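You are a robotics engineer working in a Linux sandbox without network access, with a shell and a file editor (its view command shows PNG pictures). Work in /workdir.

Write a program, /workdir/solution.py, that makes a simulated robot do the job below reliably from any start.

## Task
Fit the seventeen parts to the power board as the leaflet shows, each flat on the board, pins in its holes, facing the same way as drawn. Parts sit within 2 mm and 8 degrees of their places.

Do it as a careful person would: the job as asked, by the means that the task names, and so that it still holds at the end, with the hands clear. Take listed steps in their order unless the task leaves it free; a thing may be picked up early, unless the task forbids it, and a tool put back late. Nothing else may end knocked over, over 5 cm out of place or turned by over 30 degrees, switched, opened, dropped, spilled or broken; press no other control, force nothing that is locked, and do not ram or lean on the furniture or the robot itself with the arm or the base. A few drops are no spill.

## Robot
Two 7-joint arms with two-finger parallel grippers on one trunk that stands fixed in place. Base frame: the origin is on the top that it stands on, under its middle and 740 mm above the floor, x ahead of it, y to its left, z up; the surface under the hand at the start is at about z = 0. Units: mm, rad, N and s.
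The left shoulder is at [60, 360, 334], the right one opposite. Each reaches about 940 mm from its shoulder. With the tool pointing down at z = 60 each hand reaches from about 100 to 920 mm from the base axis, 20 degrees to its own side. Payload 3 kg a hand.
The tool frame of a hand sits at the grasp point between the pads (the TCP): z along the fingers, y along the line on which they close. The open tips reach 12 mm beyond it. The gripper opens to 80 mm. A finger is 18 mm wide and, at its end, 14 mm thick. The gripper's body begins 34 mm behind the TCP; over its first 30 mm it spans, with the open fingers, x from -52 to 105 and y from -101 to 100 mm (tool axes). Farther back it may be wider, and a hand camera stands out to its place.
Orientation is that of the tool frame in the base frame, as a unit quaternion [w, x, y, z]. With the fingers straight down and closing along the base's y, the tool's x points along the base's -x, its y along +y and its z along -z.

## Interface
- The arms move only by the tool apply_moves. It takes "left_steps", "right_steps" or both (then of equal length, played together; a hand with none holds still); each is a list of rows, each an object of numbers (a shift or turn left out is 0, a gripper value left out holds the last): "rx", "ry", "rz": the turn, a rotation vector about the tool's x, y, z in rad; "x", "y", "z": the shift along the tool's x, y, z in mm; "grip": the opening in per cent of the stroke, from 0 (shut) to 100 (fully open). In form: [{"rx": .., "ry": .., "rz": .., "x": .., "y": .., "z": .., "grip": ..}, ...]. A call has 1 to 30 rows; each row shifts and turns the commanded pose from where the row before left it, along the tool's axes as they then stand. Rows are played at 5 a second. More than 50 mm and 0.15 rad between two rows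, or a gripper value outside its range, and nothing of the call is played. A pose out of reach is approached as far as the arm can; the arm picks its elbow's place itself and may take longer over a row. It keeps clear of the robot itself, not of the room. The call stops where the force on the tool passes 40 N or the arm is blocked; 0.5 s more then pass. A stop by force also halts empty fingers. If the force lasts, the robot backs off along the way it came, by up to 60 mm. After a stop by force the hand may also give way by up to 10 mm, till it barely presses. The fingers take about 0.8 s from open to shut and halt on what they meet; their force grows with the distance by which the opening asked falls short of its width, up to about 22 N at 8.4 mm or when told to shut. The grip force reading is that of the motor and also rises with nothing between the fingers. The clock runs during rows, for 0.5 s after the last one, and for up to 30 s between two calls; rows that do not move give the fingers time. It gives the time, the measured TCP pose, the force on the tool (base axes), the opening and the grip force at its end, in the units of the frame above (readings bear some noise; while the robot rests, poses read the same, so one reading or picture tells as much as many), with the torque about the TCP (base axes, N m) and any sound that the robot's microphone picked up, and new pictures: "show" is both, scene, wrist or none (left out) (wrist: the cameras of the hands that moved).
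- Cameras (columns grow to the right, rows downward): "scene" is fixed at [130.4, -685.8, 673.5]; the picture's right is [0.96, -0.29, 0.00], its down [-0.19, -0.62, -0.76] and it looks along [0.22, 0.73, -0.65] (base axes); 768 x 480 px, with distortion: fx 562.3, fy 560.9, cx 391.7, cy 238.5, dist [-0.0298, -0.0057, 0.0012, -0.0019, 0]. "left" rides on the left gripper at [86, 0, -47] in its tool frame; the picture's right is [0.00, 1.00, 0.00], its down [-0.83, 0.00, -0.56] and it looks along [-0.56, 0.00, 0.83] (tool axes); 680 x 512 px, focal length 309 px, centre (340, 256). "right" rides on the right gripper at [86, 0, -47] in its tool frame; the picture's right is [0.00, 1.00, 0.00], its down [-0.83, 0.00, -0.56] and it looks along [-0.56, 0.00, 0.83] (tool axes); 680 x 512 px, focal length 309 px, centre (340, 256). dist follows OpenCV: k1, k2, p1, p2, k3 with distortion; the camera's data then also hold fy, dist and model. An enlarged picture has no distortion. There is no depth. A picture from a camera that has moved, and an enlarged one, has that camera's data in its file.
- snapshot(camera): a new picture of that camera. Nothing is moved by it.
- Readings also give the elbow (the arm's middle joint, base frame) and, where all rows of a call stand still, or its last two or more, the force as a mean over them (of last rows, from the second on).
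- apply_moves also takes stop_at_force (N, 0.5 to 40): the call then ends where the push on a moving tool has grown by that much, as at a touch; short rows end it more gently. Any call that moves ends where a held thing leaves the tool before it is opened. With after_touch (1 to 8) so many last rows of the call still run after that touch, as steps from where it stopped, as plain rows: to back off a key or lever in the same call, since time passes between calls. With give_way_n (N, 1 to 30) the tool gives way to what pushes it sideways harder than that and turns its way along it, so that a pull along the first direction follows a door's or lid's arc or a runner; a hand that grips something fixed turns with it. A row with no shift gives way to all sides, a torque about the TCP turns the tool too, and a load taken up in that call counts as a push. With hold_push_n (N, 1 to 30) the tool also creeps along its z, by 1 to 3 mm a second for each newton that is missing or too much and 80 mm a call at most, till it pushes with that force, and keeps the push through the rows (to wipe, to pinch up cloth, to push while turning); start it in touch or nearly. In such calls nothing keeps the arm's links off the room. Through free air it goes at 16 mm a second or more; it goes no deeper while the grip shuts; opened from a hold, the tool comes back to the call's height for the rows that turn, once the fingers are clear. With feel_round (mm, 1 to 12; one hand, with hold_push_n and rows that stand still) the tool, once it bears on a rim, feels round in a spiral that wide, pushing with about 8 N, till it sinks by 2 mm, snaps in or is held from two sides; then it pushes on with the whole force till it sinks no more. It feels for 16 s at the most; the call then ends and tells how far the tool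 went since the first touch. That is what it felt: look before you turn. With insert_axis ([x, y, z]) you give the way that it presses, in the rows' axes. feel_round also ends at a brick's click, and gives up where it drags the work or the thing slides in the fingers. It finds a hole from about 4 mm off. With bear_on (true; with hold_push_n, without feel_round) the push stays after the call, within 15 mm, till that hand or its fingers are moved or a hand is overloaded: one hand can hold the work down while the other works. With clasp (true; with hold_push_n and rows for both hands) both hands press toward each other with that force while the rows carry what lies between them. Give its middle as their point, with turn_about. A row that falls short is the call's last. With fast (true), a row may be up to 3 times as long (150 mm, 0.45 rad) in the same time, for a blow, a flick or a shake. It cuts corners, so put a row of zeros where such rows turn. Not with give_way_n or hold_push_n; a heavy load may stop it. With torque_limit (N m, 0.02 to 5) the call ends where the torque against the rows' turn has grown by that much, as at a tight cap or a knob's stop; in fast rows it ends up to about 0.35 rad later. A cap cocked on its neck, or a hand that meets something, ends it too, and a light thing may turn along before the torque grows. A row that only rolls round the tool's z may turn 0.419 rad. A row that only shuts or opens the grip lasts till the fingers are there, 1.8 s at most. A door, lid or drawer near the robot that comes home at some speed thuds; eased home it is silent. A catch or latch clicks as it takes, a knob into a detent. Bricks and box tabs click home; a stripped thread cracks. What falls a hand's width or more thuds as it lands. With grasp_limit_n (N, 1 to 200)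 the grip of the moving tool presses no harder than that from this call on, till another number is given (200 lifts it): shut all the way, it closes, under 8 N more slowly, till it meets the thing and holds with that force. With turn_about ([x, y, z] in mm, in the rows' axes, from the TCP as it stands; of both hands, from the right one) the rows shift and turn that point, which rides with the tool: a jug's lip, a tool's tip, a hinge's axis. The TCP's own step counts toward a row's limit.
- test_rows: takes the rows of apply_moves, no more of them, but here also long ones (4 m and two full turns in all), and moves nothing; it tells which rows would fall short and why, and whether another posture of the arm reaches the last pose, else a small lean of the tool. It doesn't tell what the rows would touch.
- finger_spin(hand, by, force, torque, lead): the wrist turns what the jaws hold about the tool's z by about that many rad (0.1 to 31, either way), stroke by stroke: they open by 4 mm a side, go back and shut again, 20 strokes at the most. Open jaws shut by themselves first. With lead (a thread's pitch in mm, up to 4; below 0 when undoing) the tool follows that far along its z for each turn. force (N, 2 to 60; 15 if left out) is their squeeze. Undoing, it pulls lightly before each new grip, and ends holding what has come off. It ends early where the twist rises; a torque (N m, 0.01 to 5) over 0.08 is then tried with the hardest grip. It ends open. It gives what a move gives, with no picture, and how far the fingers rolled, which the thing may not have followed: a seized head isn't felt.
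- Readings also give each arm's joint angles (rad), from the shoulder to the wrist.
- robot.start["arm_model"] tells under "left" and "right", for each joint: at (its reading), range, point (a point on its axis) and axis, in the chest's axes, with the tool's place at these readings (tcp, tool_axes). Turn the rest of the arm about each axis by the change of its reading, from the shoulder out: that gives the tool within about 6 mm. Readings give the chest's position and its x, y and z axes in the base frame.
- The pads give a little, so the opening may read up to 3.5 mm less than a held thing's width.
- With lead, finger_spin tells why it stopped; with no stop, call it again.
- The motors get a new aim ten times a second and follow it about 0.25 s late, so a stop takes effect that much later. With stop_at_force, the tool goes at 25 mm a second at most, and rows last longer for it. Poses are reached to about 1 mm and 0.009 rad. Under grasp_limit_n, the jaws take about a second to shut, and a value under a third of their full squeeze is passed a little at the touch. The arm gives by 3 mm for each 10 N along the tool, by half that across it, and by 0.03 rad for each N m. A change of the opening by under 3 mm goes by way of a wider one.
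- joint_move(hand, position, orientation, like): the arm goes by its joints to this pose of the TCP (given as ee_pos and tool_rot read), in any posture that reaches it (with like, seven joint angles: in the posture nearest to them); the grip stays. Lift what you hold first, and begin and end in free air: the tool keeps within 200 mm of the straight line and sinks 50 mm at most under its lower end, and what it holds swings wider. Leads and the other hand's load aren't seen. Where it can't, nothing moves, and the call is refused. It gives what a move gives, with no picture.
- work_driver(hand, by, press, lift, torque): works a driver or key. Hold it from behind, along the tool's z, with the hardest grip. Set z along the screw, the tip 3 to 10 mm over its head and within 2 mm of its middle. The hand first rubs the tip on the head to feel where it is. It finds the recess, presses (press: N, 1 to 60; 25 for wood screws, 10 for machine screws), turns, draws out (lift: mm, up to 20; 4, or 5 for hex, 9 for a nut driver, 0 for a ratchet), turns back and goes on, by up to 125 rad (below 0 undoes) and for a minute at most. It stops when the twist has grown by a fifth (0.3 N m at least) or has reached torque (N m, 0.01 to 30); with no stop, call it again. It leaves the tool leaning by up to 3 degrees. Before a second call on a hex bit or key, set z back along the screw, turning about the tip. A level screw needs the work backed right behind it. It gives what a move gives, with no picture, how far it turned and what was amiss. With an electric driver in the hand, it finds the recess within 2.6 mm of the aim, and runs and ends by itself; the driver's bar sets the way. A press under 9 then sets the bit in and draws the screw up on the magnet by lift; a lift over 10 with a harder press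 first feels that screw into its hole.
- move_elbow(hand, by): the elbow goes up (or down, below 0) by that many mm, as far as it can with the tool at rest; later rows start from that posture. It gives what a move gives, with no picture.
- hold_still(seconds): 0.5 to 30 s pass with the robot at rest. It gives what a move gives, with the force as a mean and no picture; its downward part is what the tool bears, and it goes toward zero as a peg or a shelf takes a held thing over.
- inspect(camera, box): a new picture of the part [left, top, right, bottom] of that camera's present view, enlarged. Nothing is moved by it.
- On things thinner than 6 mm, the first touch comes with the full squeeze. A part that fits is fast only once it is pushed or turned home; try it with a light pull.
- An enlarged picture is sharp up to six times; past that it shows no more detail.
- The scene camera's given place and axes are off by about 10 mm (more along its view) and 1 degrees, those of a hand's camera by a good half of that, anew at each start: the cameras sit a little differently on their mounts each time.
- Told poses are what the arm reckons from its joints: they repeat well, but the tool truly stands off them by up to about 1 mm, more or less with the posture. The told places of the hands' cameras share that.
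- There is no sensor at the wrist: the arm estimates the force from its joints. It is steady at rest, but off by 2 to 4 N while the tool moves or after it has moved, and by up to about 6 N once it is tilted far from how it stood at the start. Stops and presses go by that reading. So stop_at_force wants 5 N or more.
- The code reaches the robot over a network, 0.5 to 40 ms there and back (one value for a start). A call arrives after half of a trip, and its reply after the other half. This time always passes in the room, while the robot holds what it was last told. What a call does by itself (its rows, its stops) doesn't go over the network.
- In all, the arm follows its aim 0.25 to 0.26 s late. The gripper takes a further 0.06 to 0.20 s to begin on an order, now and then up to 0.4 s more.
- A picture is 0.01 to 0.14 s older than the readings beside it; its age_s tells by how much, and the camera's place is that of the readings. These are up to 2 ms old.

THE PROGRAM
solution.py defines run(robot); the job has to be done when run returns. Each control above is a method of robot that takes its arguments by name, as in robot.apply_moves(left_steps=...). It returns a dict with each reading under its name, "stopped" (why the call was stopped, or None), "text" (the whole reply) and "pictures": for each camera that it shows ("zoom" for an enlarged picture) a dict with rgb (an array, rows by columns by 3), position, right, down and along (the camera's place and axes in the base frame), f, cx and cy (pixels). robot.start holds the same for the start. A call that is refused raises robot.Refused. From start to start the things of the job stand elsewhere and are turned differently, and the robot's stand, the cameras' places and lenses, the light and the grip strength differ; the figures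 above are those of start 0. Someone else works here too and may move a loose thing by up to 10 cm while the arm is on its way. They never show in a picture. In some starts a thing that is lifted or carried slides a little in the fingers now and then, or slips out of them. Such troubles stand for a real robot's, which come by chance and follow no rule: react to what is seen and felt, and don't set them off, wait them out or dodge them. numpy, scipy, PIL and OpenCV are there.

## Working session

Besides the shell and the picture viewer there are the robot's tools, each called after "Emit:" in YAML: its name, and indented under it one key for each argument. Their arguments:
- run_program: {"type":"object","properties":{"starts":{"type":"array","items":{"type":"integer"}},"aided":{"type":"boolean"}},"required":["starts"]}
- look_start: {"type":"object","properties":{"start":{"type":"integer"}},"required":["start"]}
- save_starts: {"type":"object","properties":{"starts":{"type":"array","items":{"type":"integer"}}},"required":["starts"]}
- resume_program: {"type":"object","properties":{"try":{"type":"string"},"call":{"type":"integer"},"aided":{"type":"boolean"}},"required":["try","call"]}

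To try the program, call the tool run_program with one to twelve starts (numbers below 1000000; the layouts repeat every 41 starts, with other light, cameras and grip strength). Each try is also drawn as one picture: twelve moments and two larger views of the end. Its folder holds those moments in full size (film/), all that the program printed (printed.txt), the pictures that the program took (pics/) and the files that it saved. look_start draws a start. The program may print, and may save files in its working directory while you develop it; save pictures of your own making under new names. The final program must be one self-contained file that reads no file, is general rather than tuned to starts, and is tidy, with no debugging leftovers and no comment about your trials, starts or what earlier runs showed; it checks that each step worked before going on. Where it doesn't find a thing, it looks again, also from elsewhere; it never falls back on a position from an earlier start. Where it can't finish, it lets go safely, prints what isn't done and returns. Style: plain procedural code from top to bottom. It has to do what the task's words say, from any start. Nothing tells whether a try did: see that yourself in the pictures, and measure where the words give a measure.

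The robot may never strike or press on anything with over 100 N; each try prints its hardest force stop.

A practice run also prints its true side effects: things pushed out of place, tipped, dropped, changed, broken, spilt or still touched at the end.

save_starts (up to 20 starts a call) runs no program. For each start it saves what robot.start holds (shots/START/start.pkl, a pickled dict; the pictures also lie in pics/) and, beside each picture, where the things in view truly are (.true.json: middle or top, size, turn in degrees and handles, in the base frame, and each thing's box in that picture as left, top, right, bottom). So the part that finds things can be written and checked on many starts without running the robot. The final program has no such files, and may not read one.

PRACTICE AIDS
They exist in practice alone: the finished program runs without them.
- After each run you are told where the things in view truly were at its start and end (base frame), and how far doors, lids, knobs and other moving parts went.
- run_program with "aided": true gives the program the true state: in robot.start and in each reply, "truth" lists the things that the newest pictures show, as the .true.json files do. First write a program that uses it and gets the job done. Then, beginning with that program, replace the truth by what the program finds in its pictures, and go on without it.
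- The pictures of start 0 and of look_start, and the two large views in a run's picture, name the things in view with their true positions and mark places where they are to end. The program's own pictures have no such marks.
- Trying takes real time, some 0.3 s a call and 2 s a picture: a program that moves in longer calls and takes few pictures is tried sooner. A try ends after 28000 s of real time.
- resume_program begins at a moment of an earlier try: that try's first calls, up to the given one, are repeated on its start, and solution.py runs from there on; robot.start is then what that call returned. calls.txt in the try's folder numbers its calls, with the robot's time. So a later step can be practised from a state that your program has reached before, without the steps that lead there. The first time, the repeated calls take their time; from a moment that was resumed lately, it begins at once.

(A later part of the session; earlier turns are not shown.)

```bash
cd /workdir; cat src/50_look* src/55_find*
```

```text
# ---------------------------------------------------------------- looking

def hands_for(point):
    """The hands in the order in which they suit a place; the one at work is favoured."""
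    def unease(hand):
        working = apart(tool(hand), links(hand, PARKED)[6])[0] > 10
        return abs(length(point[:2] - (60, 360 * SIDE[hand])) - 500) - 150 * working
    return sorted(HANDS, key=unease)


def look(hand, point, span, distance, judge, target=None):
    """Takes the camera to the reachable view of the point that the judge likes best, and takes a picture."""
    heading = np.arctan2(-tool(hand)[0, 1], tool(hand)[1, 1])
    yaw, tilt, right, down, stretch = grid(np.radians(np.arange(0, 360, 30)), np.radians((0, 17, 34)), (-0.45, 0, 0.45),
                                           (-0.35, -0.05), (1.0, 1.5)).T
    goals = spin(2, heading + yaw) @ FINGERS_DOWN @ spin(1, tilt)
    cameras = goals @ cell.mounts[hand]
    toward = -(cameras[:, :3, :3] @ unit(np.c_[right, down, np.ones_like(right)])[..., None])[..., 0]
    goals[:, :3, 3] = point + toward * distance * stretch[:, None] - cameras[:, :3, 3]
    shift, turn = apart(goals, tool(hand))
    boxes, sight = obstacles(), point + toward[:, None] * np.geomspace(14, distance, 14)[:, None]
    hidden = np.clip(8 - point_gaps(sight, obstacles(target)).min((1, 2)), 0, 8) / 8
    fingered = np.maximum(down + span / 2 / (distance * stretch) - 0.3, 0)
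    costs = judge(goals, toward) + 0.5 * turn + shift / 500 + 3 * hidden + 8 * fingered + 2 * (stretch - 1)
    for batch in np.array_split(np.argsort(costs), 12):
        batch = batch[box_gaps(goals[batch], hand_boxes(width_of(hand)), boxes).min(1) > 18]
        if len(batch):
            joints, effort = postures(hand, goals[batch], boxes)
            for index in np.argsort(effort + costs[batch])[:2]:
                if np.isfinite(effort[index]) and go(hand, joints[index]):
                    return take_picture(hand, point, span)
    return None


def fresh_view(point, pictures, height, gap):
    """A judge that likes views from that high an angle which lie the gap away from those of the pictures."""
    def judge(goals, toward):
        costs = 3 * np.abs(np.arcsin(np.clip(toward[:, 2], -1, 1)) - height)
        for picture in pictures:
            between = np.arccos(np.clip(toward @ unit(camera_of(picture)[:3, 3] - point), -1, 1))
            costs += 6 * np.maximum(gap - between, 0)
        return costs
    return judge


def hole_matches(picture, plate, shift, reach):
    """For each hole in the picture, how much the board or pad round its expected place looks like one, every 0.25 mm."""
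    half = int((reach + 3) * 4)
    offsets = np.dstack([*np.meshgrid(*[np.arange(-half, half + 1) / 4] * 2), np.zeros((2 * half + 1,) * 2)]) + shift
    radius = np.hypot(*np.mgrid[-12:13, -12:13]) / 4
    pattern = np.select([radius < 1.1, radius < 2.3], [0, 1], 0.25 if plate.kind == "board" else 1)
    pattern, red, matches = cv2.GaussianBlur(np.float32(pattern), (0, 0), 1.2), np.float32(picture.rgb[..., 0]), {}
    for index, hole in enumerate(plate.holes):
        if np.all(np.abs(pixels(picture, apply(plate.pose, hole + shift)) - (340, 256)) < (328, 244)):
            flat = cv2.remap(red, np.float32(pixels(picture, apply(plate.pose, offsets + hole))), None, cv2.INTER_CUBIC)
            matches[index] = cv2.matchTemplate(flat, pattern, cv2.TM_CCOEFF_NORMED)
    return matches


def peak(match):
    """The offset in mm of a match's best place from its middle, and its height."""
    row, column = np.add(np.unravel_index(match[1:-1, 1:-1].argmax(), match[1:-1, 1:-1].shape), 1)
    fine = [(after - before) / 2 / max(2 * here - before - after, abs(after - before), 1e-6)
            for before, here, after in (match[row, column - 1:column + 2], match[row - 1:row + 2, column])]
    return np.r_[(np.add((column, row), fine) - len(match) // 2) / 4, 0], match[row, column]


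def find_holes(picture, plate, reach):
    """The holes that show in the picture: their places on the board or pad, and in the picture."""
    matches = hole_matches(picture, plate, np.zeros(3), reach)
    if len(matches) < 2:
        return np.zeros((0, 3)), np.zeros((0, 2))
    votes = sum(cv2.dilate(np.maximum(match, 0) ** 4, np.ones((5, 5))) for match in matches.values())
    shift = peak(cv2.GaussianBlur(votes, (0, 0), 2))[0]
    peaks = {index: peak(match) for index, match in hole_matches(picture, plate, shift, 2.5).items()}
    good = [index for index in peaks if peaks[index][1] > 0.65]
    seen = plate.holes[good] + shift + np.reshape([peaks[index][0] for index in good], (-1, 3))
    return plate.holes[good], pixels(picture, apply(plate.pose, seen))


def calibrate(hand, guess):
    """Finds how the hand's camera sits, and the board's pose as this arm reckons it, from views of the holes."""
    def errors(values):
        cell.mounts[hand] = CAMERA_MOUNT @ frame(values[:3], values[3:6])
        board.pose = guess @ frame(values[6:9], values[9:])
        misses = [(pixels(picture, apply(board.pose, holes)) - spots).ravel() for picture, holes, spots in found]
        return np.concatenate(misses + [values / [4, 4, 4, 0.01, 0.01, 0.01, 30, 30, 0.5, 0.002, 0.002, 0.1]])

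    def judge(goals, toward):
        costs = 3 * np.abs(toward[:, 2] - 0.93)
        for picture, _, _ in found:
            costs += 4 * np.maximum(1.1 - apart(goals, picture.tool)[1], 0)
            costs += np.abs(goals[:, 2, 2] - picture.tool[2, 2]) < 0.08
        return costs

    found, values = [], np.zeros(12)
    board = cell.boards[hand] = SimpleNamespace(kind="board", pose=guess, holes=holes_for(PLACES))
    for _ in range(7):
        picture = look(hand, guess[:3, 3], 190, 240, judge) if len(found) < 4 else None
        if picture is None:
            break
        holes, spots = find_holes(picture, board, 18)
        if len(holes) >= 14:
            found.append((picture, holes, spots))
            values = least_squares(errors, values, loss="soft_l1", f_scale=0.7, x_scale="jac").x
            errors(values)
    return len(found) >= 3


def fit_holes(picture, plate, slack):
    """The pose of the board or pad as its holes in the picture give it, and how many of them bear that out."""
    def errors(change):
        misses = pixels(picture, apply(nudged(plate.kind, plate.pose, change), holes)) - spots
        return np.r_[misses.ravel(), change / slack]

    holes, spots = find_holes(picture, plate, 3 * slack[0])
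    fit = least_squares(errors, np.zeros(6), loss="soft_l1", f_scale=0.7, x_scale=slack)
    count = (length(fit.fun[:-6].reshape(-1, 2)) < 1.5).sum()
    return nudged(plate.kind, plate.pose, fit.x * (count > 1)), count


def fit_fixture(kind, views, about, xs, ys, yaws):
    """The best fit of a fixture among level poses about the given one."""
    choices = grid(xs, ys, [0], [0], [0], np.radians(yaws))
    poses = search(kind, about @ frame(choices[:, :3], choices[:, 3:]), views, np.array([10, 10, 0, 0, 0, 0.08]))
    pose = polish(kind, poses[0], views, (9, 9, 0.01, 1e-5, 1e-5, 0.1))
    return SimpleNamespace(kind=kind, pose=pose, holes=holes_for(PLACES if kind == "board" else []),
                           doubt=3.0 if kind == "leaflet" else 0.5)


def is_over(pad, points, margin=0.0):
    return np.all(np.abs(apply(inverse(pad.pose), points))[..., :2] < np.add((80, 76.5), margin), -1)


def find_pad(hand, pad):
    """Finds just where a foam pad lies now, since it slides easily, and which kit's holes it has."""
    centre, steps = np.r_[pad.pose[:2, 3], FOAM_TOP], range(-100, 101, 20)
    picture = look(hand, centre, 250, 250, fresh_view(centre, [], 70 * DEGREE, 0))
    if picture is None:
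        return
    view = prepare(picture, [thing for thing in cell.fixtures if thing is not pad], centre, 1000, 1.2)
    rough = fit_fixture("pad", [view], frame(centre, turn_of(pad.pose) * (0, 0, 1)), steps, steps, range(-36, 37, 12))
    kits = [SimpleNamespace(kind="pad", pose=rough.pose, holes=holes_for(kit)) for kit in KITS]
    poses, counts = zip(*[fit_holes(picture, kit, (3, 3, 0.1, 1e-4, 1e-4, 0.03)) for kit in kits])
    if max(counts) > 5:
        shift = poses[np.argmax(counts)] @ inverse(pad.pose)
        for thing in [part for part in cell.parts if is_over(pad, middle_of(part))] + [pad]:
            thing.pose = shift @ thing.pose
        pad.holes = kits[np.argmax(counts)].holes
        map_ground()


def find_pads_near(hand, point):
    for pad in cell.fixtures[1:3]:
        if is_over(pad, point, 45):
            find_pad(hand, pad)


def wide_picture(hand, y):
    """A picture of the whole table from high up; it also gives the colour cast of the hand's camera."""
    joints, effort = postures(hand, (frame((330, y, 400)) @ FINGERS_DOWN @ spin(1, 14 * DEGREE))[None], obstacles())
    if np.isfinite(effort[0]):
        go(hand, joints[0])
    picture = take_picture(hand)
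    colours = cv2.blur(picture.rgb[:330, 120:560].astype(np.float32), (5, 5))[::3, ::3].reshape(-1, 3) + 1
    usual = np.median(colours, 0)
    for _ in range(4):
        usual = np.median(colours[np.argsort(length(np.log(colours / usual)))[:len(colours) // 3]], 0)
    cell.tints[hand] = usual
    return picture


def fit_board(pictures):
    views = [prepare(picture, []) for picture in pictures]
    return fit_fixture("board", views, frame((0, 0, BOARD_TOP)), range(140, 520, 20), range(-660, 661, 20),
                       range(-120, -59, 12))


def fit_surroundings(pictures, board):
    """Finds the foam pad on each side of the board and the leaflet behind it."""
    views = [prepare(picture, [board]) for picture in pictures]
    under, level = frame([(*board.pose[:2, 3], height) for height in (0, FOAM_TOP)])
    things = [fit_fixture("pad", views, level, range(-120, 121, 20), side * np.arange(200, 381, 20), range(-126, -53, 12))
              for side in (1, -1)]
    things.append(fit_fixture("leaflet", views, under, range(90, 260, 15), range(-160, 161, 20), range(-24, 25, 6)))
    cell.fixtures = [board] + things
    map_ground()


def set_up():
    """Finds the board, the pads and the leaflet and calibrates both cameras; tells whether that worked."""
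    cell.unknown = [box((150, 700), (-1200, 1200), (0, 290))]
    for hand in HANDS:
        draw_back(hand)
    pictures = [wide_picture("right", -150)]
    board = fit_board(pictures)
    pictures.append(wide_picture("right", np.clip(board.pose[1, 3] - 130, -630, 0)))
    fit_surroundings(pictures, fit_board(pictures))
    board = cell.fixtures[0]
    cell.wall = board.pose[0, 3] + 395
    cell.unknown = [box((150, 900), (board.pose[1, 3] + 610, 1500), (0, 200))]
    if not calibrate("right", board.pose) or not calibrate("left", cell.boards["right"].pose):
        return False
    pictures.append(wide_picture("left", np.clip(board.pose[1, 3] + 130, -120, 60)))
    board.pose = frame((cell.boards["left"].pose - cell.boards["right"].pose)[:3, 3] / 2) @ cell.boards["right"].pose
    fit_surroundings(pictures, board)
    return True


def look_over(point, span=250, height=75 * DEGREE):
    """Two steep pictures of the table round a point, from one hand."""
    for hand in hands_for(point):
        pictures = []
        for _ in range(2):
            fresh = fresh_view(point, pictures, height, 32 * DEGREE)
            picture = look(hand, point, span, 300, lambda goals, toward: fresh(goals, toward) + 2 * goals[:, 0, 1] ** 2)
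            pictures += [picture] * (picture is not None)
        if pictures:
            return pictures
    return []


# ---------------------------------------------------------------- finding the parts

# The paints that give parts away, the plainest first: how much of it must show, and the kinds that it may mean.
MARKS = {"yellow": (0.3, ["film capacitor", "transformer"]), "blue": (0.25, ["can capacitor"]),
         "copper": (0.2, ["choke"]), "green": (0.3, ["terminal block"]), "red": (0.25, ["red socket"]),
         "ivory": (0.25, ["white socket"]), "metal": (0.17, ["heat sink"]), "black": (0.35, ["relay", "buzzer"])}
WORK_AREA = (290, 535)


def middle_of(part):
    return apply(part.pose, MIDDLES[part.kind])


def in_work_area(point):
    behind, aside, _ = apply(inverse(cell.fixtures[3].pose), point)
    return np.all(np.abs(point - cell.fixtures[0].pose[:3, 3])[:2] < WORK_AREA) and (behind < 2 or abs(aside) > 218)


def hints(picture):
    """The places where the picture shows something that may be a part: its paint, how plainly, and where."""
    view = prepare(picture, all_but(None), on_level(picture, (340, 256), 0), 1000, 0.7)
    scale = view.focal / np.median(view.distance)
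    plain = np.isin(view.paints, [PAINT_NAMES.index(name) for name in ("table", "foam")])
    free = ~np.isin(view.paints, [PAINT_NAMES.index(name) for name in ("any", "paper", "drawing")])
    found = []
    for paint, (least, _) in MARKS.items():
        shown, size = view.evidence[PAINT_NAMES.index(paint)], 5 * scale
        if paint == "metal":
            shown, size = np.where(plain, length(view.fields[2]), 3 * shown), 10 * scale
        heat = cv2.GaussianBlur(np.maximum(shown, 0) * free, (0, 0), size, borderType=cv2.BORDER_CONSTANT)
        heat -= cv2.blur(heat, (int(12 * size),) * 2)
        tops = (heat > 0.6 * least) & (heat == cv2.dilate(heat, np.ones((int(10 * scale) * 2 + 1,) * 2)))
        for row, column in np.argwhere(tops):
            point = camera_of(view)[:3, 3] + unit(rays(view, (column, row))) * (view.distance[row, column] - 12)
            if in_work_area(point):
                found.append((paint, heat[row, column] / least, point))
    return found


def views_of(point, pictures, things, reach=45.0, grain=0.5):
    """Up to three views of the point, all from the hand whose pictures show it best."""
    def room(picture):
        spot = pixels(picture, point)
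        return np.minimum(spot, (680, 512) - spot).min()

    hand = max(HANDS, key=lambda hand: sum(np.clip(room(other), 0, 50) for other in pictures if other.hand == hand))
    ranked = sorted((other for other in pictures if other.hand == hand and room(other) > 10), key=room, reverse=True)
    return [prepare(picture, things, point, reach, grain) for picture in ranked[:3]]


def gap_to(point, things):
    return min((point_gaps(apply(inverse(thing.pose), point), BOUNDS[thing.kind]).min() for thing in things), default=99)


def missing(kind):
    return sum(place[0] == kind for place in PLACES) - sum(part.kind == kind for part in cell.parts)


def times_refuted(part):
    return sum(kind == part.kind and length(point - middle_of(part)) < 12 for kind, point in cell.refuted)


def spot_parts(pictures, least):
    """Adds the missing parts that the pictures show, with at least that quality, to the known ones."""
    def belief(part):
        return part.quality - 0.15 * times_refuted(part)

    found = [hint for picture in pictures for hint in hints(picture)]
    tried, doubtful = [], []
    for paint, plainness, point in sorted(found, key=lambda hint: (hint[1] < 1, list(MARKS).index(hint[0]), -hint[1])):
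        kinds = MARKS[paint][1]
        known = any(paint == other and length(point - place) < 12 for other, place in tried)
        likely = [part.kind for part in doubtful if belief(part) > 0.25 and plainness < 1]
        if known or not any(missing(kind) > likely.count(kind) for kind in kinds) or gap_to(point, cell.parts) < 5:
            continue
        tried.append((paint, point))
        views = views_of(point, pictures, all_but(None))
        if views:
            part = max((fit_part(kind, views, point) for kind in kinds), key=lambda part: part.score)
            if in_work_area(middle_of(part)) and times_refuted(part) < 2 + 2 * (part.quality > 0.4):
                (cell.parts if belief(part) > 0.4 and missing(part.kind) else doubtful).append(part)
    for part in sorted(doubtful, key=belief, reverse=True):
        if part.quality > least and missing(part.kind) and gap_to(middle_of(part), cell.parts) > 4:
            cell.parts.append(part)


def survey():
    """Finds the pads and all the loose parts anew, over the whole work area; each time from other places."""
    centre = np.r_[cell.fixtures[0].pose[:2, 3], 10] + cell.random.uniform(-1, 1, 3) * (35, 60, 0) * bool(cell.parts)
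    pictures = []
    for row, y in enumerate((420, 210, 0, -210, -420)):
        for x in (-95, 95)[::(-1) ** row]:
            pictures += look_over(centre + (x, y, 0))
        if row % 2:
            pad = cell.fixtures[1 + row // 2]
            find_pad(hands_for(pad.pose[:3, 3])[0], pad)
    cell.parts = [part for part in cell.parts if part.place]
    spot_parts(pictures, 0.06)


def look_again(point, sure=True):
    """Finds the loose parts near the point anew, and looks everywhere if one that was surely there is then missing."""
    count = len(cell.parts)
    find_pads_near(hands_for(point)[0], point)
    pictures = look_over(point)
    cell.parts = [part for part in cell.parts if part.place or length(middle_of(part) - point) > 60]
    spot_parts(pictures, 0.22)
    if len(cell.parts) < count - (not sure):
        survey()


def seat_of(hand, place):
    """The pose in which a part sits rightly at its place, as that arm reckons."""
    return cell.boards[hand].pose @ frame((*place[1:], 0))


def open_places():
    return [place for place in PLACES if not any(part.place == place for part in cell.parts)]


def examine(hand, part):
    """Finds a part's pose from close by, and its place if it sits at one; tells whether it is where it was thought."""
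    find_pads_near(hand, middle_of(part))
    point, views, seen, part.place = middle_of(part), [], part, None
    for height in np.radians((58, 52, 42, 42)):
        picture = look(hand, point, 85, 150, fresh_view(point, views, height, 58 * DEGREE), part)
        views += [prepare(picture, all_but(part), point, 42, lenient=ground_at(point)[1] > 20)] if picture else []
        if picture and len(views) > 1:
            seen = fit_part(part.kind, views, point, 8, seen.pose)
            if seen.quality < 0.1 or seen.lead > 13 and seen.quality > 0.3:
                break
    if seen.quality < (0.15 if times_refuted(part) or part.laid else 0.3):
        cell.refuted += [(part.kind, point)] * (1 + (seen.quality < 0.1))
        look_again(point, part.quality > 0.3)
        return False
    part.pose, part.quality = seen.pose, seen.quality
    for place in open_places():
        distance, angle = mismatch(part.kind, part.pose, seat_of(hand, place))
        if place[0] == part.kind and distance < 2.4 and angle < 7 * DEGREE:
            part.place = place
    return True
```

```bash
cd /workdir; cat src/60_plan*
```

```text
# ---------------------------------------------------------------- planning a move of a part

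def faces(axis, xs, ys, zs):
    """A pair of faces for the fingers, across that axis of a box: their pose (y closes) and their half sizes."""
    pose, half, _ = box(xs, ys, zs)
    turn = [spin(2, np.pi / 2), np.eye(4), spin(0, np.pi / 2)][axis]
    return pose @ turn, np.abs(half @ turn[:3, :3])


def outer_faces(kind, axis):
    width, depth, height = SIZES[kind]
    depth = 5 if kind in ROUND_KINDS and axis == 0 else depth
    return faces(axis, (-width / 2, width / 2), (-depth / 2, depth / 2), (-PIN_LENGTH * (axis == 2), height))


GRIPS = {kind: [outer_faces(kind, axis) for axis in ((0,) if kind in ROUND_KINDS else (0, 1))] for kind in PINS}
GRIPS["choke"] = [faces(0, (-11.5, 11.5), (-6, 6), (10, 19)), faces(1, (-9, 9), (-6.5, 6.5), (8, 24))]
GRIPS["transformer"] = [faces(0, (-17.3, 17.3), (-6, 6), (7, 31)), faces(1, (-10, 10), (-12.7, 12.7), (10, 27))]
GRIPS["heat sink"][1:] = [faces(1, (8 * side, 17.5 * side), (-6.9, 6.9), (0, 37.8)) for side in (1, -1)]
FACE_POINTS = grid(np.linspace(-0.85, 0.85, 7), [0], np.linspace(-0.85, 0.85, 7))
PAD_CORNERS = grid((-PAD_HALF_WIDTH, PAD_HALF_WIDTH), [0], [PAD_TIP])
STEADY_KINDS = ("buzzer", "choke", "transformer")
MOVE_COST = 7.0
HOVER = 36.0
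SET_DOWN_TILTS = (-34 * DEGREE, 48 * DEGREE)


def moves_left(up):
    """How many moves a part may still need if its own z axis points up by that much: standing, lying or on its head."""
    return 1 if up > 0.75 else 2 if up > -0.75 else 3


def board_targets(hand, place):
    """The seats at a place on the board: two for a part that looks the same after a half turn."""
    board = SimpleNamespace(kind="board", pose=cell.boards[hand].pose, holes=holes_for(open_places()))
    return [SimpleNamespace(plate=board, seat=seat_of(hand, place) @ turn, cost=0.0)
            for turn in spin(2, [0.0] if place[0] in POLAR_KINDS else [0, np.pi])]


def way_out(pose):
    """The most upward direction in which the fingers slide off what is between them."""
    return unit(np.eye(3)[2] - pose[2, 1] * pose[:3, 1])


def raised(pose, height):
    return frame(way_out(pose) * height) @ pose


def crowding(poses, opening, width, boxes):
    """A cost for how near the hand comes to the boxes in each pose; infinite where it would touch."""
    riders = hand_boxes(opening, width)
    fingers, body = box_gaps(poses, riders[:6], boxes, 4.0), box_gaps(poses, riders[6:], boxes, 9.0)
    costs = 0.06 * ((4 - fingers) ** 2).sum(1) + 0.025 * ((9 - body) ** 2).sum(1)
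    return np.where((fingers.min(1) > 0.3) & (body.min(1) > 1.5), costs, np.inf)


def tries_at(part):
    return sum(length(pose[:3, 3] - middle_of(part)) < 30 for pose in cell.tried)


def setback_costs(poses):
    """A cost for tool poses like those that have already been tried for the present place."""
    costs = np.zeros(len(poses))
    for distance, angle in (apart(poses, tried) for tried in cell.tried):
        costs += 3 * np.exp(-(angle / 0.4) ** 2 - (distance / 30) ** 2)
    return costs


def onward_costs(kind, stands, place, boxes):
    """What it costs to take a part that stands in each of these poses from above, and on to its place."""
    costs = []
    for turn, hand in itertools.product(range(4), HANDS):
        grasp = frame((0, 0, SIZES[kind][2] + 3), (0, 0, turn * np.pi / 2)) @ FINGERS_DOWN
        width = SIZES[kind][1 - turn % 2]
        goals = np.array([*stands, *([target.seat for target in board_targets(hand, place)] if place else [])]) @ grasp
        own = crowding(goals, width + 5, width, boxes) + 0.5 * postures(hand, goals, boxes, PARKED)[1]
        costs.append(own[:len(stands)] + (min(own[len(stands):].min(), 10) if place else 0))
    return np.min(costs, 0)


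def foam_targets(part, place, boxes):
    """The free seats in which the part's pins fit holes of the foam, each with the cost of going on from there."""
    pins, targets = cell.models[part.kind].tips * (1, 1, 0), []
    for pad in cell.fixtures[1:3]:
        for one, two in itertools.permutations(pad.holes, 2):
            if abs(length(two - one) - length(pins[1] - pins[0])) < 1.1:
                yaw = np.arctan2(*(two - one)[1::-1]) - np.arctan2(*(pins[1] - pins[0])[1::-1])
                pose = frame((one + two) / 2, (0, 0, yaw)) @ frame(-(pins[0] + pins[1]) / 2)
                misfit = length(apply(pose, pins)[:, None] - pad.holes).min(1).max()
                free = box_gaps((pad.pose @ pose @ frame((0, 0, 6)))[None], BOUNDS[part.kind], boxes).min() > 4
                if misfit < 0.55 and free:
                    targets.append(SimpleNamespace(plate=pad, seat=pad.pose @ pose, cost=MOVE_COST + 10 * misfit ** 2))
    onward = onward_costs(part.kind, [target.seat for target in targets], place, boxes) if targets else []
    for target, cost in zip(targets, onward):
        target.cost += max(cost - 1.5, 0)
    return [target for target in targets if target.cost < np.inf]


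def holding_pad(part):
    """The pad in whose foam the part's pins may be stuck."""
    tips = apply(part.pose, cell.models[part.kind].tips)
    sunk = (tips[:, 2] < FOAM_TOP - 1.5) & (tips[:, 2] > 6) & (part.pose[2, 2] > 0.75) & (not part.laid)
    return next((pad for pad in cell.fixtures[1:3] if np.any(sunk & is_over(pad, tips, 2))), None)


def fulcrum(pad, pose, width):
    """The side of the finger that is farther in over the pad, the pose of its tip's outer edge, and how far in that is."""
    edges = pose @ frame([(0, side * (width / 2 + 14), PAD_TIP) for side in (1, -1)])
    depths = ((80, 76.5) - np.abs(inverse(pad.pose) @ edges)[:, :2, 3]).min(1)
    return (1, -1)[depths.argmax()], edges[depths.argmax()], depths.max()


def ways_to_hold(part, cants):
    """The ways to turn the tool to a pair of the part's faces; in some, the closing fingers turn the part a little."""
    kind, level = part.kind, levelled(part.kind, part.pose)
    grips = [(*grip, 0.0) for grip in GRIPS[kind]] + [(*outer_faces(kind, 2), 3.0)]
    squared = [part.pose] + [level] * bool(apart(level, part.pose)[1] > 0.1)
    if kind in ROUND_KINDS:
        rolls = spin(2, np.arctan2(-part.pose[2, 0], part.pose[2, 1]) + np.radians(np.arange(0, 180, 20)))
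        grips[:1] = [(roll @ grips[0][0], *grips[0][1:]) for roll in rolls]
    if kind not in ROUND_KINDS or abs(level[2, 2]) < 0.5:
        # In a gap beside the board or a pad, the fingers only have room along its edge.
        edge = level[:2, np.abs(level[2, :3]).argmin()]
        skews = [(np.arctan2(*plate.pose[1::-1, 0]) - np.arctan2(*edge[::-1]) + np.pi / 4) % (np.pi / 2) - np.pi / 4
                 for plate in cell.fixtures[:3] if gap_to(middle_of(part), [plate]) < 25]
        skews += [-0.5, -0.25, 0.25, 0.5] + [np.mean(skews or 0)] * (len(skews) > 1)
        squared += list(nudged(kind, level, np.outer(skews, np.eye(6)[5])))
    turns = (spin(2, [0, np.pi])[:, None] @ spin(1, np.radians(np.arange(0, 360, 3.75)))).reshape(-1, 4, 4)
    body = apply(part.pose, np.vstack([cell.models[kind].body, cell.models[kind].tips]))
    ways = []
    for (face, half, cost), held, cant in itertools.product(grips, squared, cants):
        held = nudged(kind, held, np.r_[0, 0, 0, cant * unit(np.cross((held @ face)[:3, 1], (0, 0, 1)))])
        skew, picks = apart(held, part.pose)[1], held @ face @ turns
        across = (body - picks[0, :3, 3]) @ picks[0, :3, 1]
        slope = abs(picks[0, 2, 1])
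        fine = skew < 0.01 and slope < 0.3 and abs(level[2, 2]) < 0.5
        usable = (picks[:, 2, 2] < -0.42) & (slope < 0.6) & (np.arange(len(turns)) % (1 if fine else 3) == 0)
        ways += [SimpleNamespace(held=held, grasp=face @ turn, width=2 * half[1], span=2 * np.abs(across).max(),
                                 patch=(FACE_POINTS * half) @ turn[:3, :3], area=4 * half[0] * half[2], holds=None,
                                 cost=cost + 5 * skew + 2 * slope + 1.5 * (1 + pick[2, 2]))
                 for turn, pick in zip(turns[usable], picks[usable])]
    return ways


def holds_of(part, way, boxes):
    """The grasps, slid over the faces, that hold well and stay clear: their poses, costs and offsets from the middle."""
    if way.holds is None:
        pick = way.held @ way.grasp
        shifts, out = grid(np.arange(-12, 12.1, 2), [0], np.arange(-28, 7, 2)), way_out(pick)
        tips = apply(pick, PAD_CORNERS)[:, 2].min() - abs(pick[2, 1]) * (way.span / 2 + 17) + shifts @ pick[2, :3]
        rises = np.maximum(ground_at(middle_of(part))[0] + 1.5 - tips, 0) / out[2]
        shifts = (shifts + np.outer(rises, out @ pick[:3, :3]))[rises < 2]
        patch, grasps = way.patch - shifts[:, None], way.grasp @ frame(shifts)
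        along = np.minimum(PAD_TIP - patch[..., 2], patch[..., 2] - PAD_BACK)
        touch = np.clip(np.minimum(PAD_HALF_WIDTH - np.abs(patch[..., 0]), along) / 2.5, 0, 1) + 1e-6
        area = touch.mean(1) * way.area
        levers = apply(way.grasp, touch @ way.patch / touch.sum(1)[:, None]) - MIDDLES[part.kind]
        costs = np.where(area > min(14, 0.2 * way.area), 30 / area + 0.03 * length(levers), np.inf)
        pad = holding_pad(part)
        if pad:
            costs += 0.7 * np.abs(tips[rises < 2] - FOAM_TOP) + 0.3 * max(16 - fulcrum(pad, pick, way.width)[2], 0)
        for height in (40, 0, 18):
            usable = np.isfinite(costs)
            own = crowding(frame(out * height) @ way.held @ grasps[usable], way.span + 4.5, way.width, boxes)
            costs[usable] += np.where(np.isfinite(own) & (height > 0), 0, own)
        way.holds = [values[np.isfinite(costs)] for values in (grasps, costs, levers)]
    return way.holds


def leaned(kind, grasps, leans):
    """The tool poses, in a seat's axes, that put the pins in while the part still leans about the closing line."""
    tips = frame((0, 0, -PIN_LENGTH))
    turns = tips @ frame(turn=grasps[..., :3, 1] * np.asarray(leans)[..., None]) @ inverse(tips)
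    turns[..., 2, 3] -= apply(turns, cell.models[kind].body)[..., 2].min(-1)
    return turns @ grasps


def leans_for(kind, grasp):
    """The leans with which a part that is held so may go into holes, so that the tool tilts less, and their costs."""
    tilt = np.arctan2(grasp[2, 0], -grasp[2, 2])
    leans = -np.sign(tilt) * np.radians(np.arange(0, 16, 3) if abs(tilt) > 24 * DEGREE else [0])
    gapes = np.abs(np.sin(leans)) * (grasp[1::-1, 1] ** 2 @ SIZES[kind][:2]) / 2
    costs = 2.5 * np.abs(tilt + leans) + 3 * abs(grasp[2, 1]) + 0.8 * gapes + 0.6 * gapes ** 2
    usable = (gapes < 1.55) & (np.abs(tilt + leans - 8 * DEGREE) < 55 * DEGREE) & (abs(grasp[2, 1]) < 0.3)
    return leans[usable], costs[usable]


def end_in_holes(hand, part, way, boxes, targets):
    """The best plan that ends with the part's pins in the holes of one of the targets."""
    (grasps, costs, levers), (leans, lean_costs) = holds_of(part, way, boxes), leans_for(part.kind, way.grasp)
    if not len(grasps) or not targets:
        return None
    local = leaned(part.kind, way.grasp, leans) @ inverse(way.grasp) @ grasps[:, None]
    goals = np.array([target.seat for target in targets])[:, None, None] @ local
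    joints, efforts = postures(hand, goals[:, costs.argmin(), len(leans) // 2], boxes, way.joints)
    efforts = 0.5 * efforts + setback_costs(goals[:, costs.argmin(), 0]) + [target.cost for target in targets]
    efforts += apart(goals[:, 0, 0], way.held)[0] / 400
    costs = (2 * costs + 0.12 * length(levers[:, :2]))[:, None] + lean_costs
    costs = efforts[:, None, None] + costs + 0.2 * np.maximum(4 - apply(local, PAD_CORNERS)[..., 2].min(-1), 0)
    best = SimpleNamespace(way=way, cost=np.inf)
    for batch in np.split(np.argsort(costs, None)[:np.isfinite(costs).sum()], [20, 100, 300, 700, 1500])[:-1]:
        at = np.unravel_index(batch, costs.shape)
        if len(batch) and costs[at][0] + 0.8 < best.cost:
            totals = costs[at] + crowding(goals[at], way.width + 4, way.width, boxes)
            target, grasp, lean = np.array(at)[:, totals.argmin()]
            if totals.min() < best.cost:
                best = SimpleNamespace(way=way, cost=totals.min(), grasp=grasps[grasp], target=targets[target],
                                       lean=leans[lean], release=goals[target, grasp, lean], joints=joints[target])
    return best if best.cost < np.inf else None


def rests_for(part, grasp):
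    """The ways to lay a part that is held so on the foam: which side is up, how the tool tilts, and the cost."""
    kind, rests = part.kind, []
    tilt = np.arctan2(*-grasp[np.abs(grasp[:3, 1]).argmin() if abs(grasp[2, 1]) > 0.5 else 2, [0, 2]])
    for tilt in (np.arange(4) * np.pi / 2 - tilt + np.pi) % (2 * np.pi) - np.pi:
        ahead, across, down = (grasp @ spin(1, -tilt))[:3, :3].T
        base, breadth, height = np.abs([ahead, across, down]) ** 2 @ SIZES[kind]
        standing = down[2] < -0.5
        lean = abs(tilt - np.clip(tilt, *SET_DOWN_TILTS)) / (0.25 if standing else np.arctan2(base, height))
        cost = MOVE_COST * moves_left(-down[2]) + 6 * lean ** 2 + (3 if standing else 0.3 * height / min(base, breadth))
        cost += MOVE_COST * (part.laid and moves_left(-down[2]) >= moves_left(part.pose[2, 2]))
        if lean < 0.7 and (kind in STEADY_KINDS or not standing):
            rests.append(SimpleNamespace(up=-down, tilt=np.clip(tilt, *SET_DOWN_TILTS), cost=cost))
    return rests


def release_poses(kind, grasps, tilt):
    """The tool poses that lay a part down at the origin, and how far it then still has to sink."""
    poses = np.tile(FINGERS_DOWN @ spin(1, tilt), (len(grasps), 1, 1))
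    parts = poses @ inverse(grasps)
    bottoms = apply(parts, np.vstack([cell.models[kind].body, cell.models[kind].tips]))[..., 2].min(1)
    lowest = np.minimum(bottoms, apply(poses[0], PAD_CORNERS)[:, 2].min() - 1.0)
    poses[:, :3, 3] = -np.c_[apply(parts, MIDDLES[kind])[:, :2], lowest]
    return poses, bottoms - lowest


def end_on_foam(hand, part, way, boxes, rest):
    """The best plan that ends with the part resting so on the foam; its spot is chosen later."""
    grasps, costs, _ = holds_of(part, way, boxes)
    if not len(grasps):
        return None
    releases, sinks = release_poses(part.kind, grasps, rest.tilt)
    costs = costs + np.where(sinks < (15 if cell.load[hand] else 4), 0.25 * sinks + 0.08 * sinks ** 2, np.inf)
    plan = SimpleNamespace(way=way, cost=rest.cost + costs.min(), grasp=grasps[costs.argmin()], target=None, rest=rest,
                           release=releases[costs.argmin()])
    return plan if plan.cost < np.inf else None


def find_spot(hand, part, plan, boxes):
    """Puts the plan's release on the foam where the part can well be picked up again; tells whether there is room."""
    lying, width = plan.release @ inverse(plan.grasp), plan.way.width
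    onward = lying[:3, 2 if abs(lying[2, 2]) < 0.5 else 1]
    again = frame((0, 0, 17), (0, 0, np.arctan2(onward[1], onward[0]))) @ FINGERS_DOWN
    again, flatter = again @ spin(1, np.radians((45, 57)) * (lying[2, 2] < 0.5))
    choices = grid(range(-60, 61, 20), range(-60, 61, 20), [0], [0], [0], np.radians(range(0, 360, 30)))
    spots = np.concatenate([pad.pose @ frame(choices[:, :3], choices[:, 3:]) for pad in cell.fixtures[1:3]])
    room = point_gaps(spots[:, :3, 3] + (0, 0, 8), [own for own in boxes if own[0][2, 3] > 15]).min(1)
    room -= length(SIZES[part.kind]) / 2
    shift, turn = apart(spots @ plan.release, plan.way.held @ plan.grasp)
    costs = shift / 300 + 0.3 * turn + np.maximum(45 - room, 0) / 12 + setback_costs(spots @ plan.release)
    costs += np.maximum(400 - length(spots[:, :2, 3] - (60, 360 * SIDE[hand])), 0) / 100
    for batch in np.split(np.argsort(costs + 100 * (room < 12))[:(room >= 12).sum()], [150, 400]):
        totals = costs[batch] + sum(crowding(spots[batch] @ pose, plan.way.span + 12, width, boxes)
                                    for pose in (plan.release, again))
        totals += 0.5 * np.minimum(crowding(spots[batch] @ flatter, width + 6, width, boxes), 4)
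        chosen = np.argsort(totals)[:min(np.isfinite(totals).sum(), 40)]
        if len(chosen):
            joints, efforts = postures(hand, spots[batch[chosen]] @ plan.release, boxes, plan.way.joints)
            efforts += np.min([postures(taker, spots[batch[chosen]] @ again, boxes, PARKED)[1] for taker in HANDS], 0)
            best = np.argmin(totals[chosen] + efforts)
            if np.isfinite(efforts[best]):
                plan.release, plan.joints = spots[batch[chosen[best]]] @ plan.release, joints[best]
                return True
    return False


def in_reach(hand, plan, boxes):
    """Whether the arm can come down from above to the plan's end, and to its grasp if that is still to be taken."""
    stops = [(plan.release, plan.joints)] + [(plan.way.held @ plan.grasp, plan.way.joints)] * (not cell.load[hand])
    return all(postures(hand, np.array([pose, raised(pose, HOVER)]), boxes, joints)[1].max() < 20 for pose, joints in stops)


def best_plan(hand, part, place, ways, boxes):
    """The best of the ways with its end: at the place if there is one and that works, else on the foam."""
    ends, plans = [], []
    on_foam = functools.cache(lambda: foam_targets(part, place, boxes))
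    for way in ways:
        least = way.cost + leans_for(part.kind, way.grasp)[1].min(initial=np.inf)
        # A standing buzzer's turn shows only by its pins, and the camera sees those only from low down.
        if least < np.inf and (part.kind != "buzzer" or way.held[2, 2] < 0.75 or way.grasp[2, 0] < -0.33):
            ends += [(least, way, "board")] * bool(place) + [(least + MOVE_COST, way, "holes")]
        ends += [(way.cost + rest.cost, way, rest) for rest in rests_for(part, way.grasp)]
    for least, way, end in sorted(ends, key=lambda end: end[0]) + [(np.inf, None, None)]:
        while plans and plans[0].cost < least + 2.0:
            best = plans.pop(0)
            if (best.target or find_spot(hand, part, best, boxes)) and in_reach(hand, best, boxes):
                return best
        if end in ("board", "holes"):
            plan = end_in_holes(hand, part, way, boxes, board_targets(hand, place) if end == "board" else on_foam())
        else:
            plan = end and end_on_foam(hand, part, way, boxes, end)
        if plan:
            plan.cost += way.cost
            plans = sorted(plans + [plan], key=lambda plan: plan.cost)
    return None


def plan_move(hand, part, place):
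    """The best next move of a loose part with that hand; the hand is canted sideways only if nothing else works."""
    boxes = obstacles(part)
    for cants in ([0.0], [-0.14, 0.14], [-0.28, 0.28]):
        ways = ways_to_hold(part, cants)
        picks = np.array([frame((0, 0, 8)) @ way.held @ way.grasp for way in ways])
        joints, efforts = postures(hand, picks, boxes)
        for way, own, cost in zip(ways, joints, 0.5 * efforts + setback_costs(picks)):
            way.joints, way.cost = own, way.cost + cost
        plan = best_plan(hand, part, place, [way for way in ways if way.cost < np.inf], boxes)
        if plan:
            return plan
    return None


def plan_end(hand, place):
    """The best end for the move of the part that the hand holds, as it really sits in the fingers."""
    part = cell.load[hand]
    grasp, width = inverse(part.in_hand), width_of(hand) + 0.5
    way = SimpleNamespace(held=part.pose, grasp=grasp, width=width, span=width, cost=0.0, joints=joints_of(hand),
                          holds=(grasp[None], np.zeros(1), np.zeros((1, 3))))
    return best_plan(hand, part, place, [way], [(pose, half, margin - 0.6) for pose, half, margin in obstacles(part)])
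```

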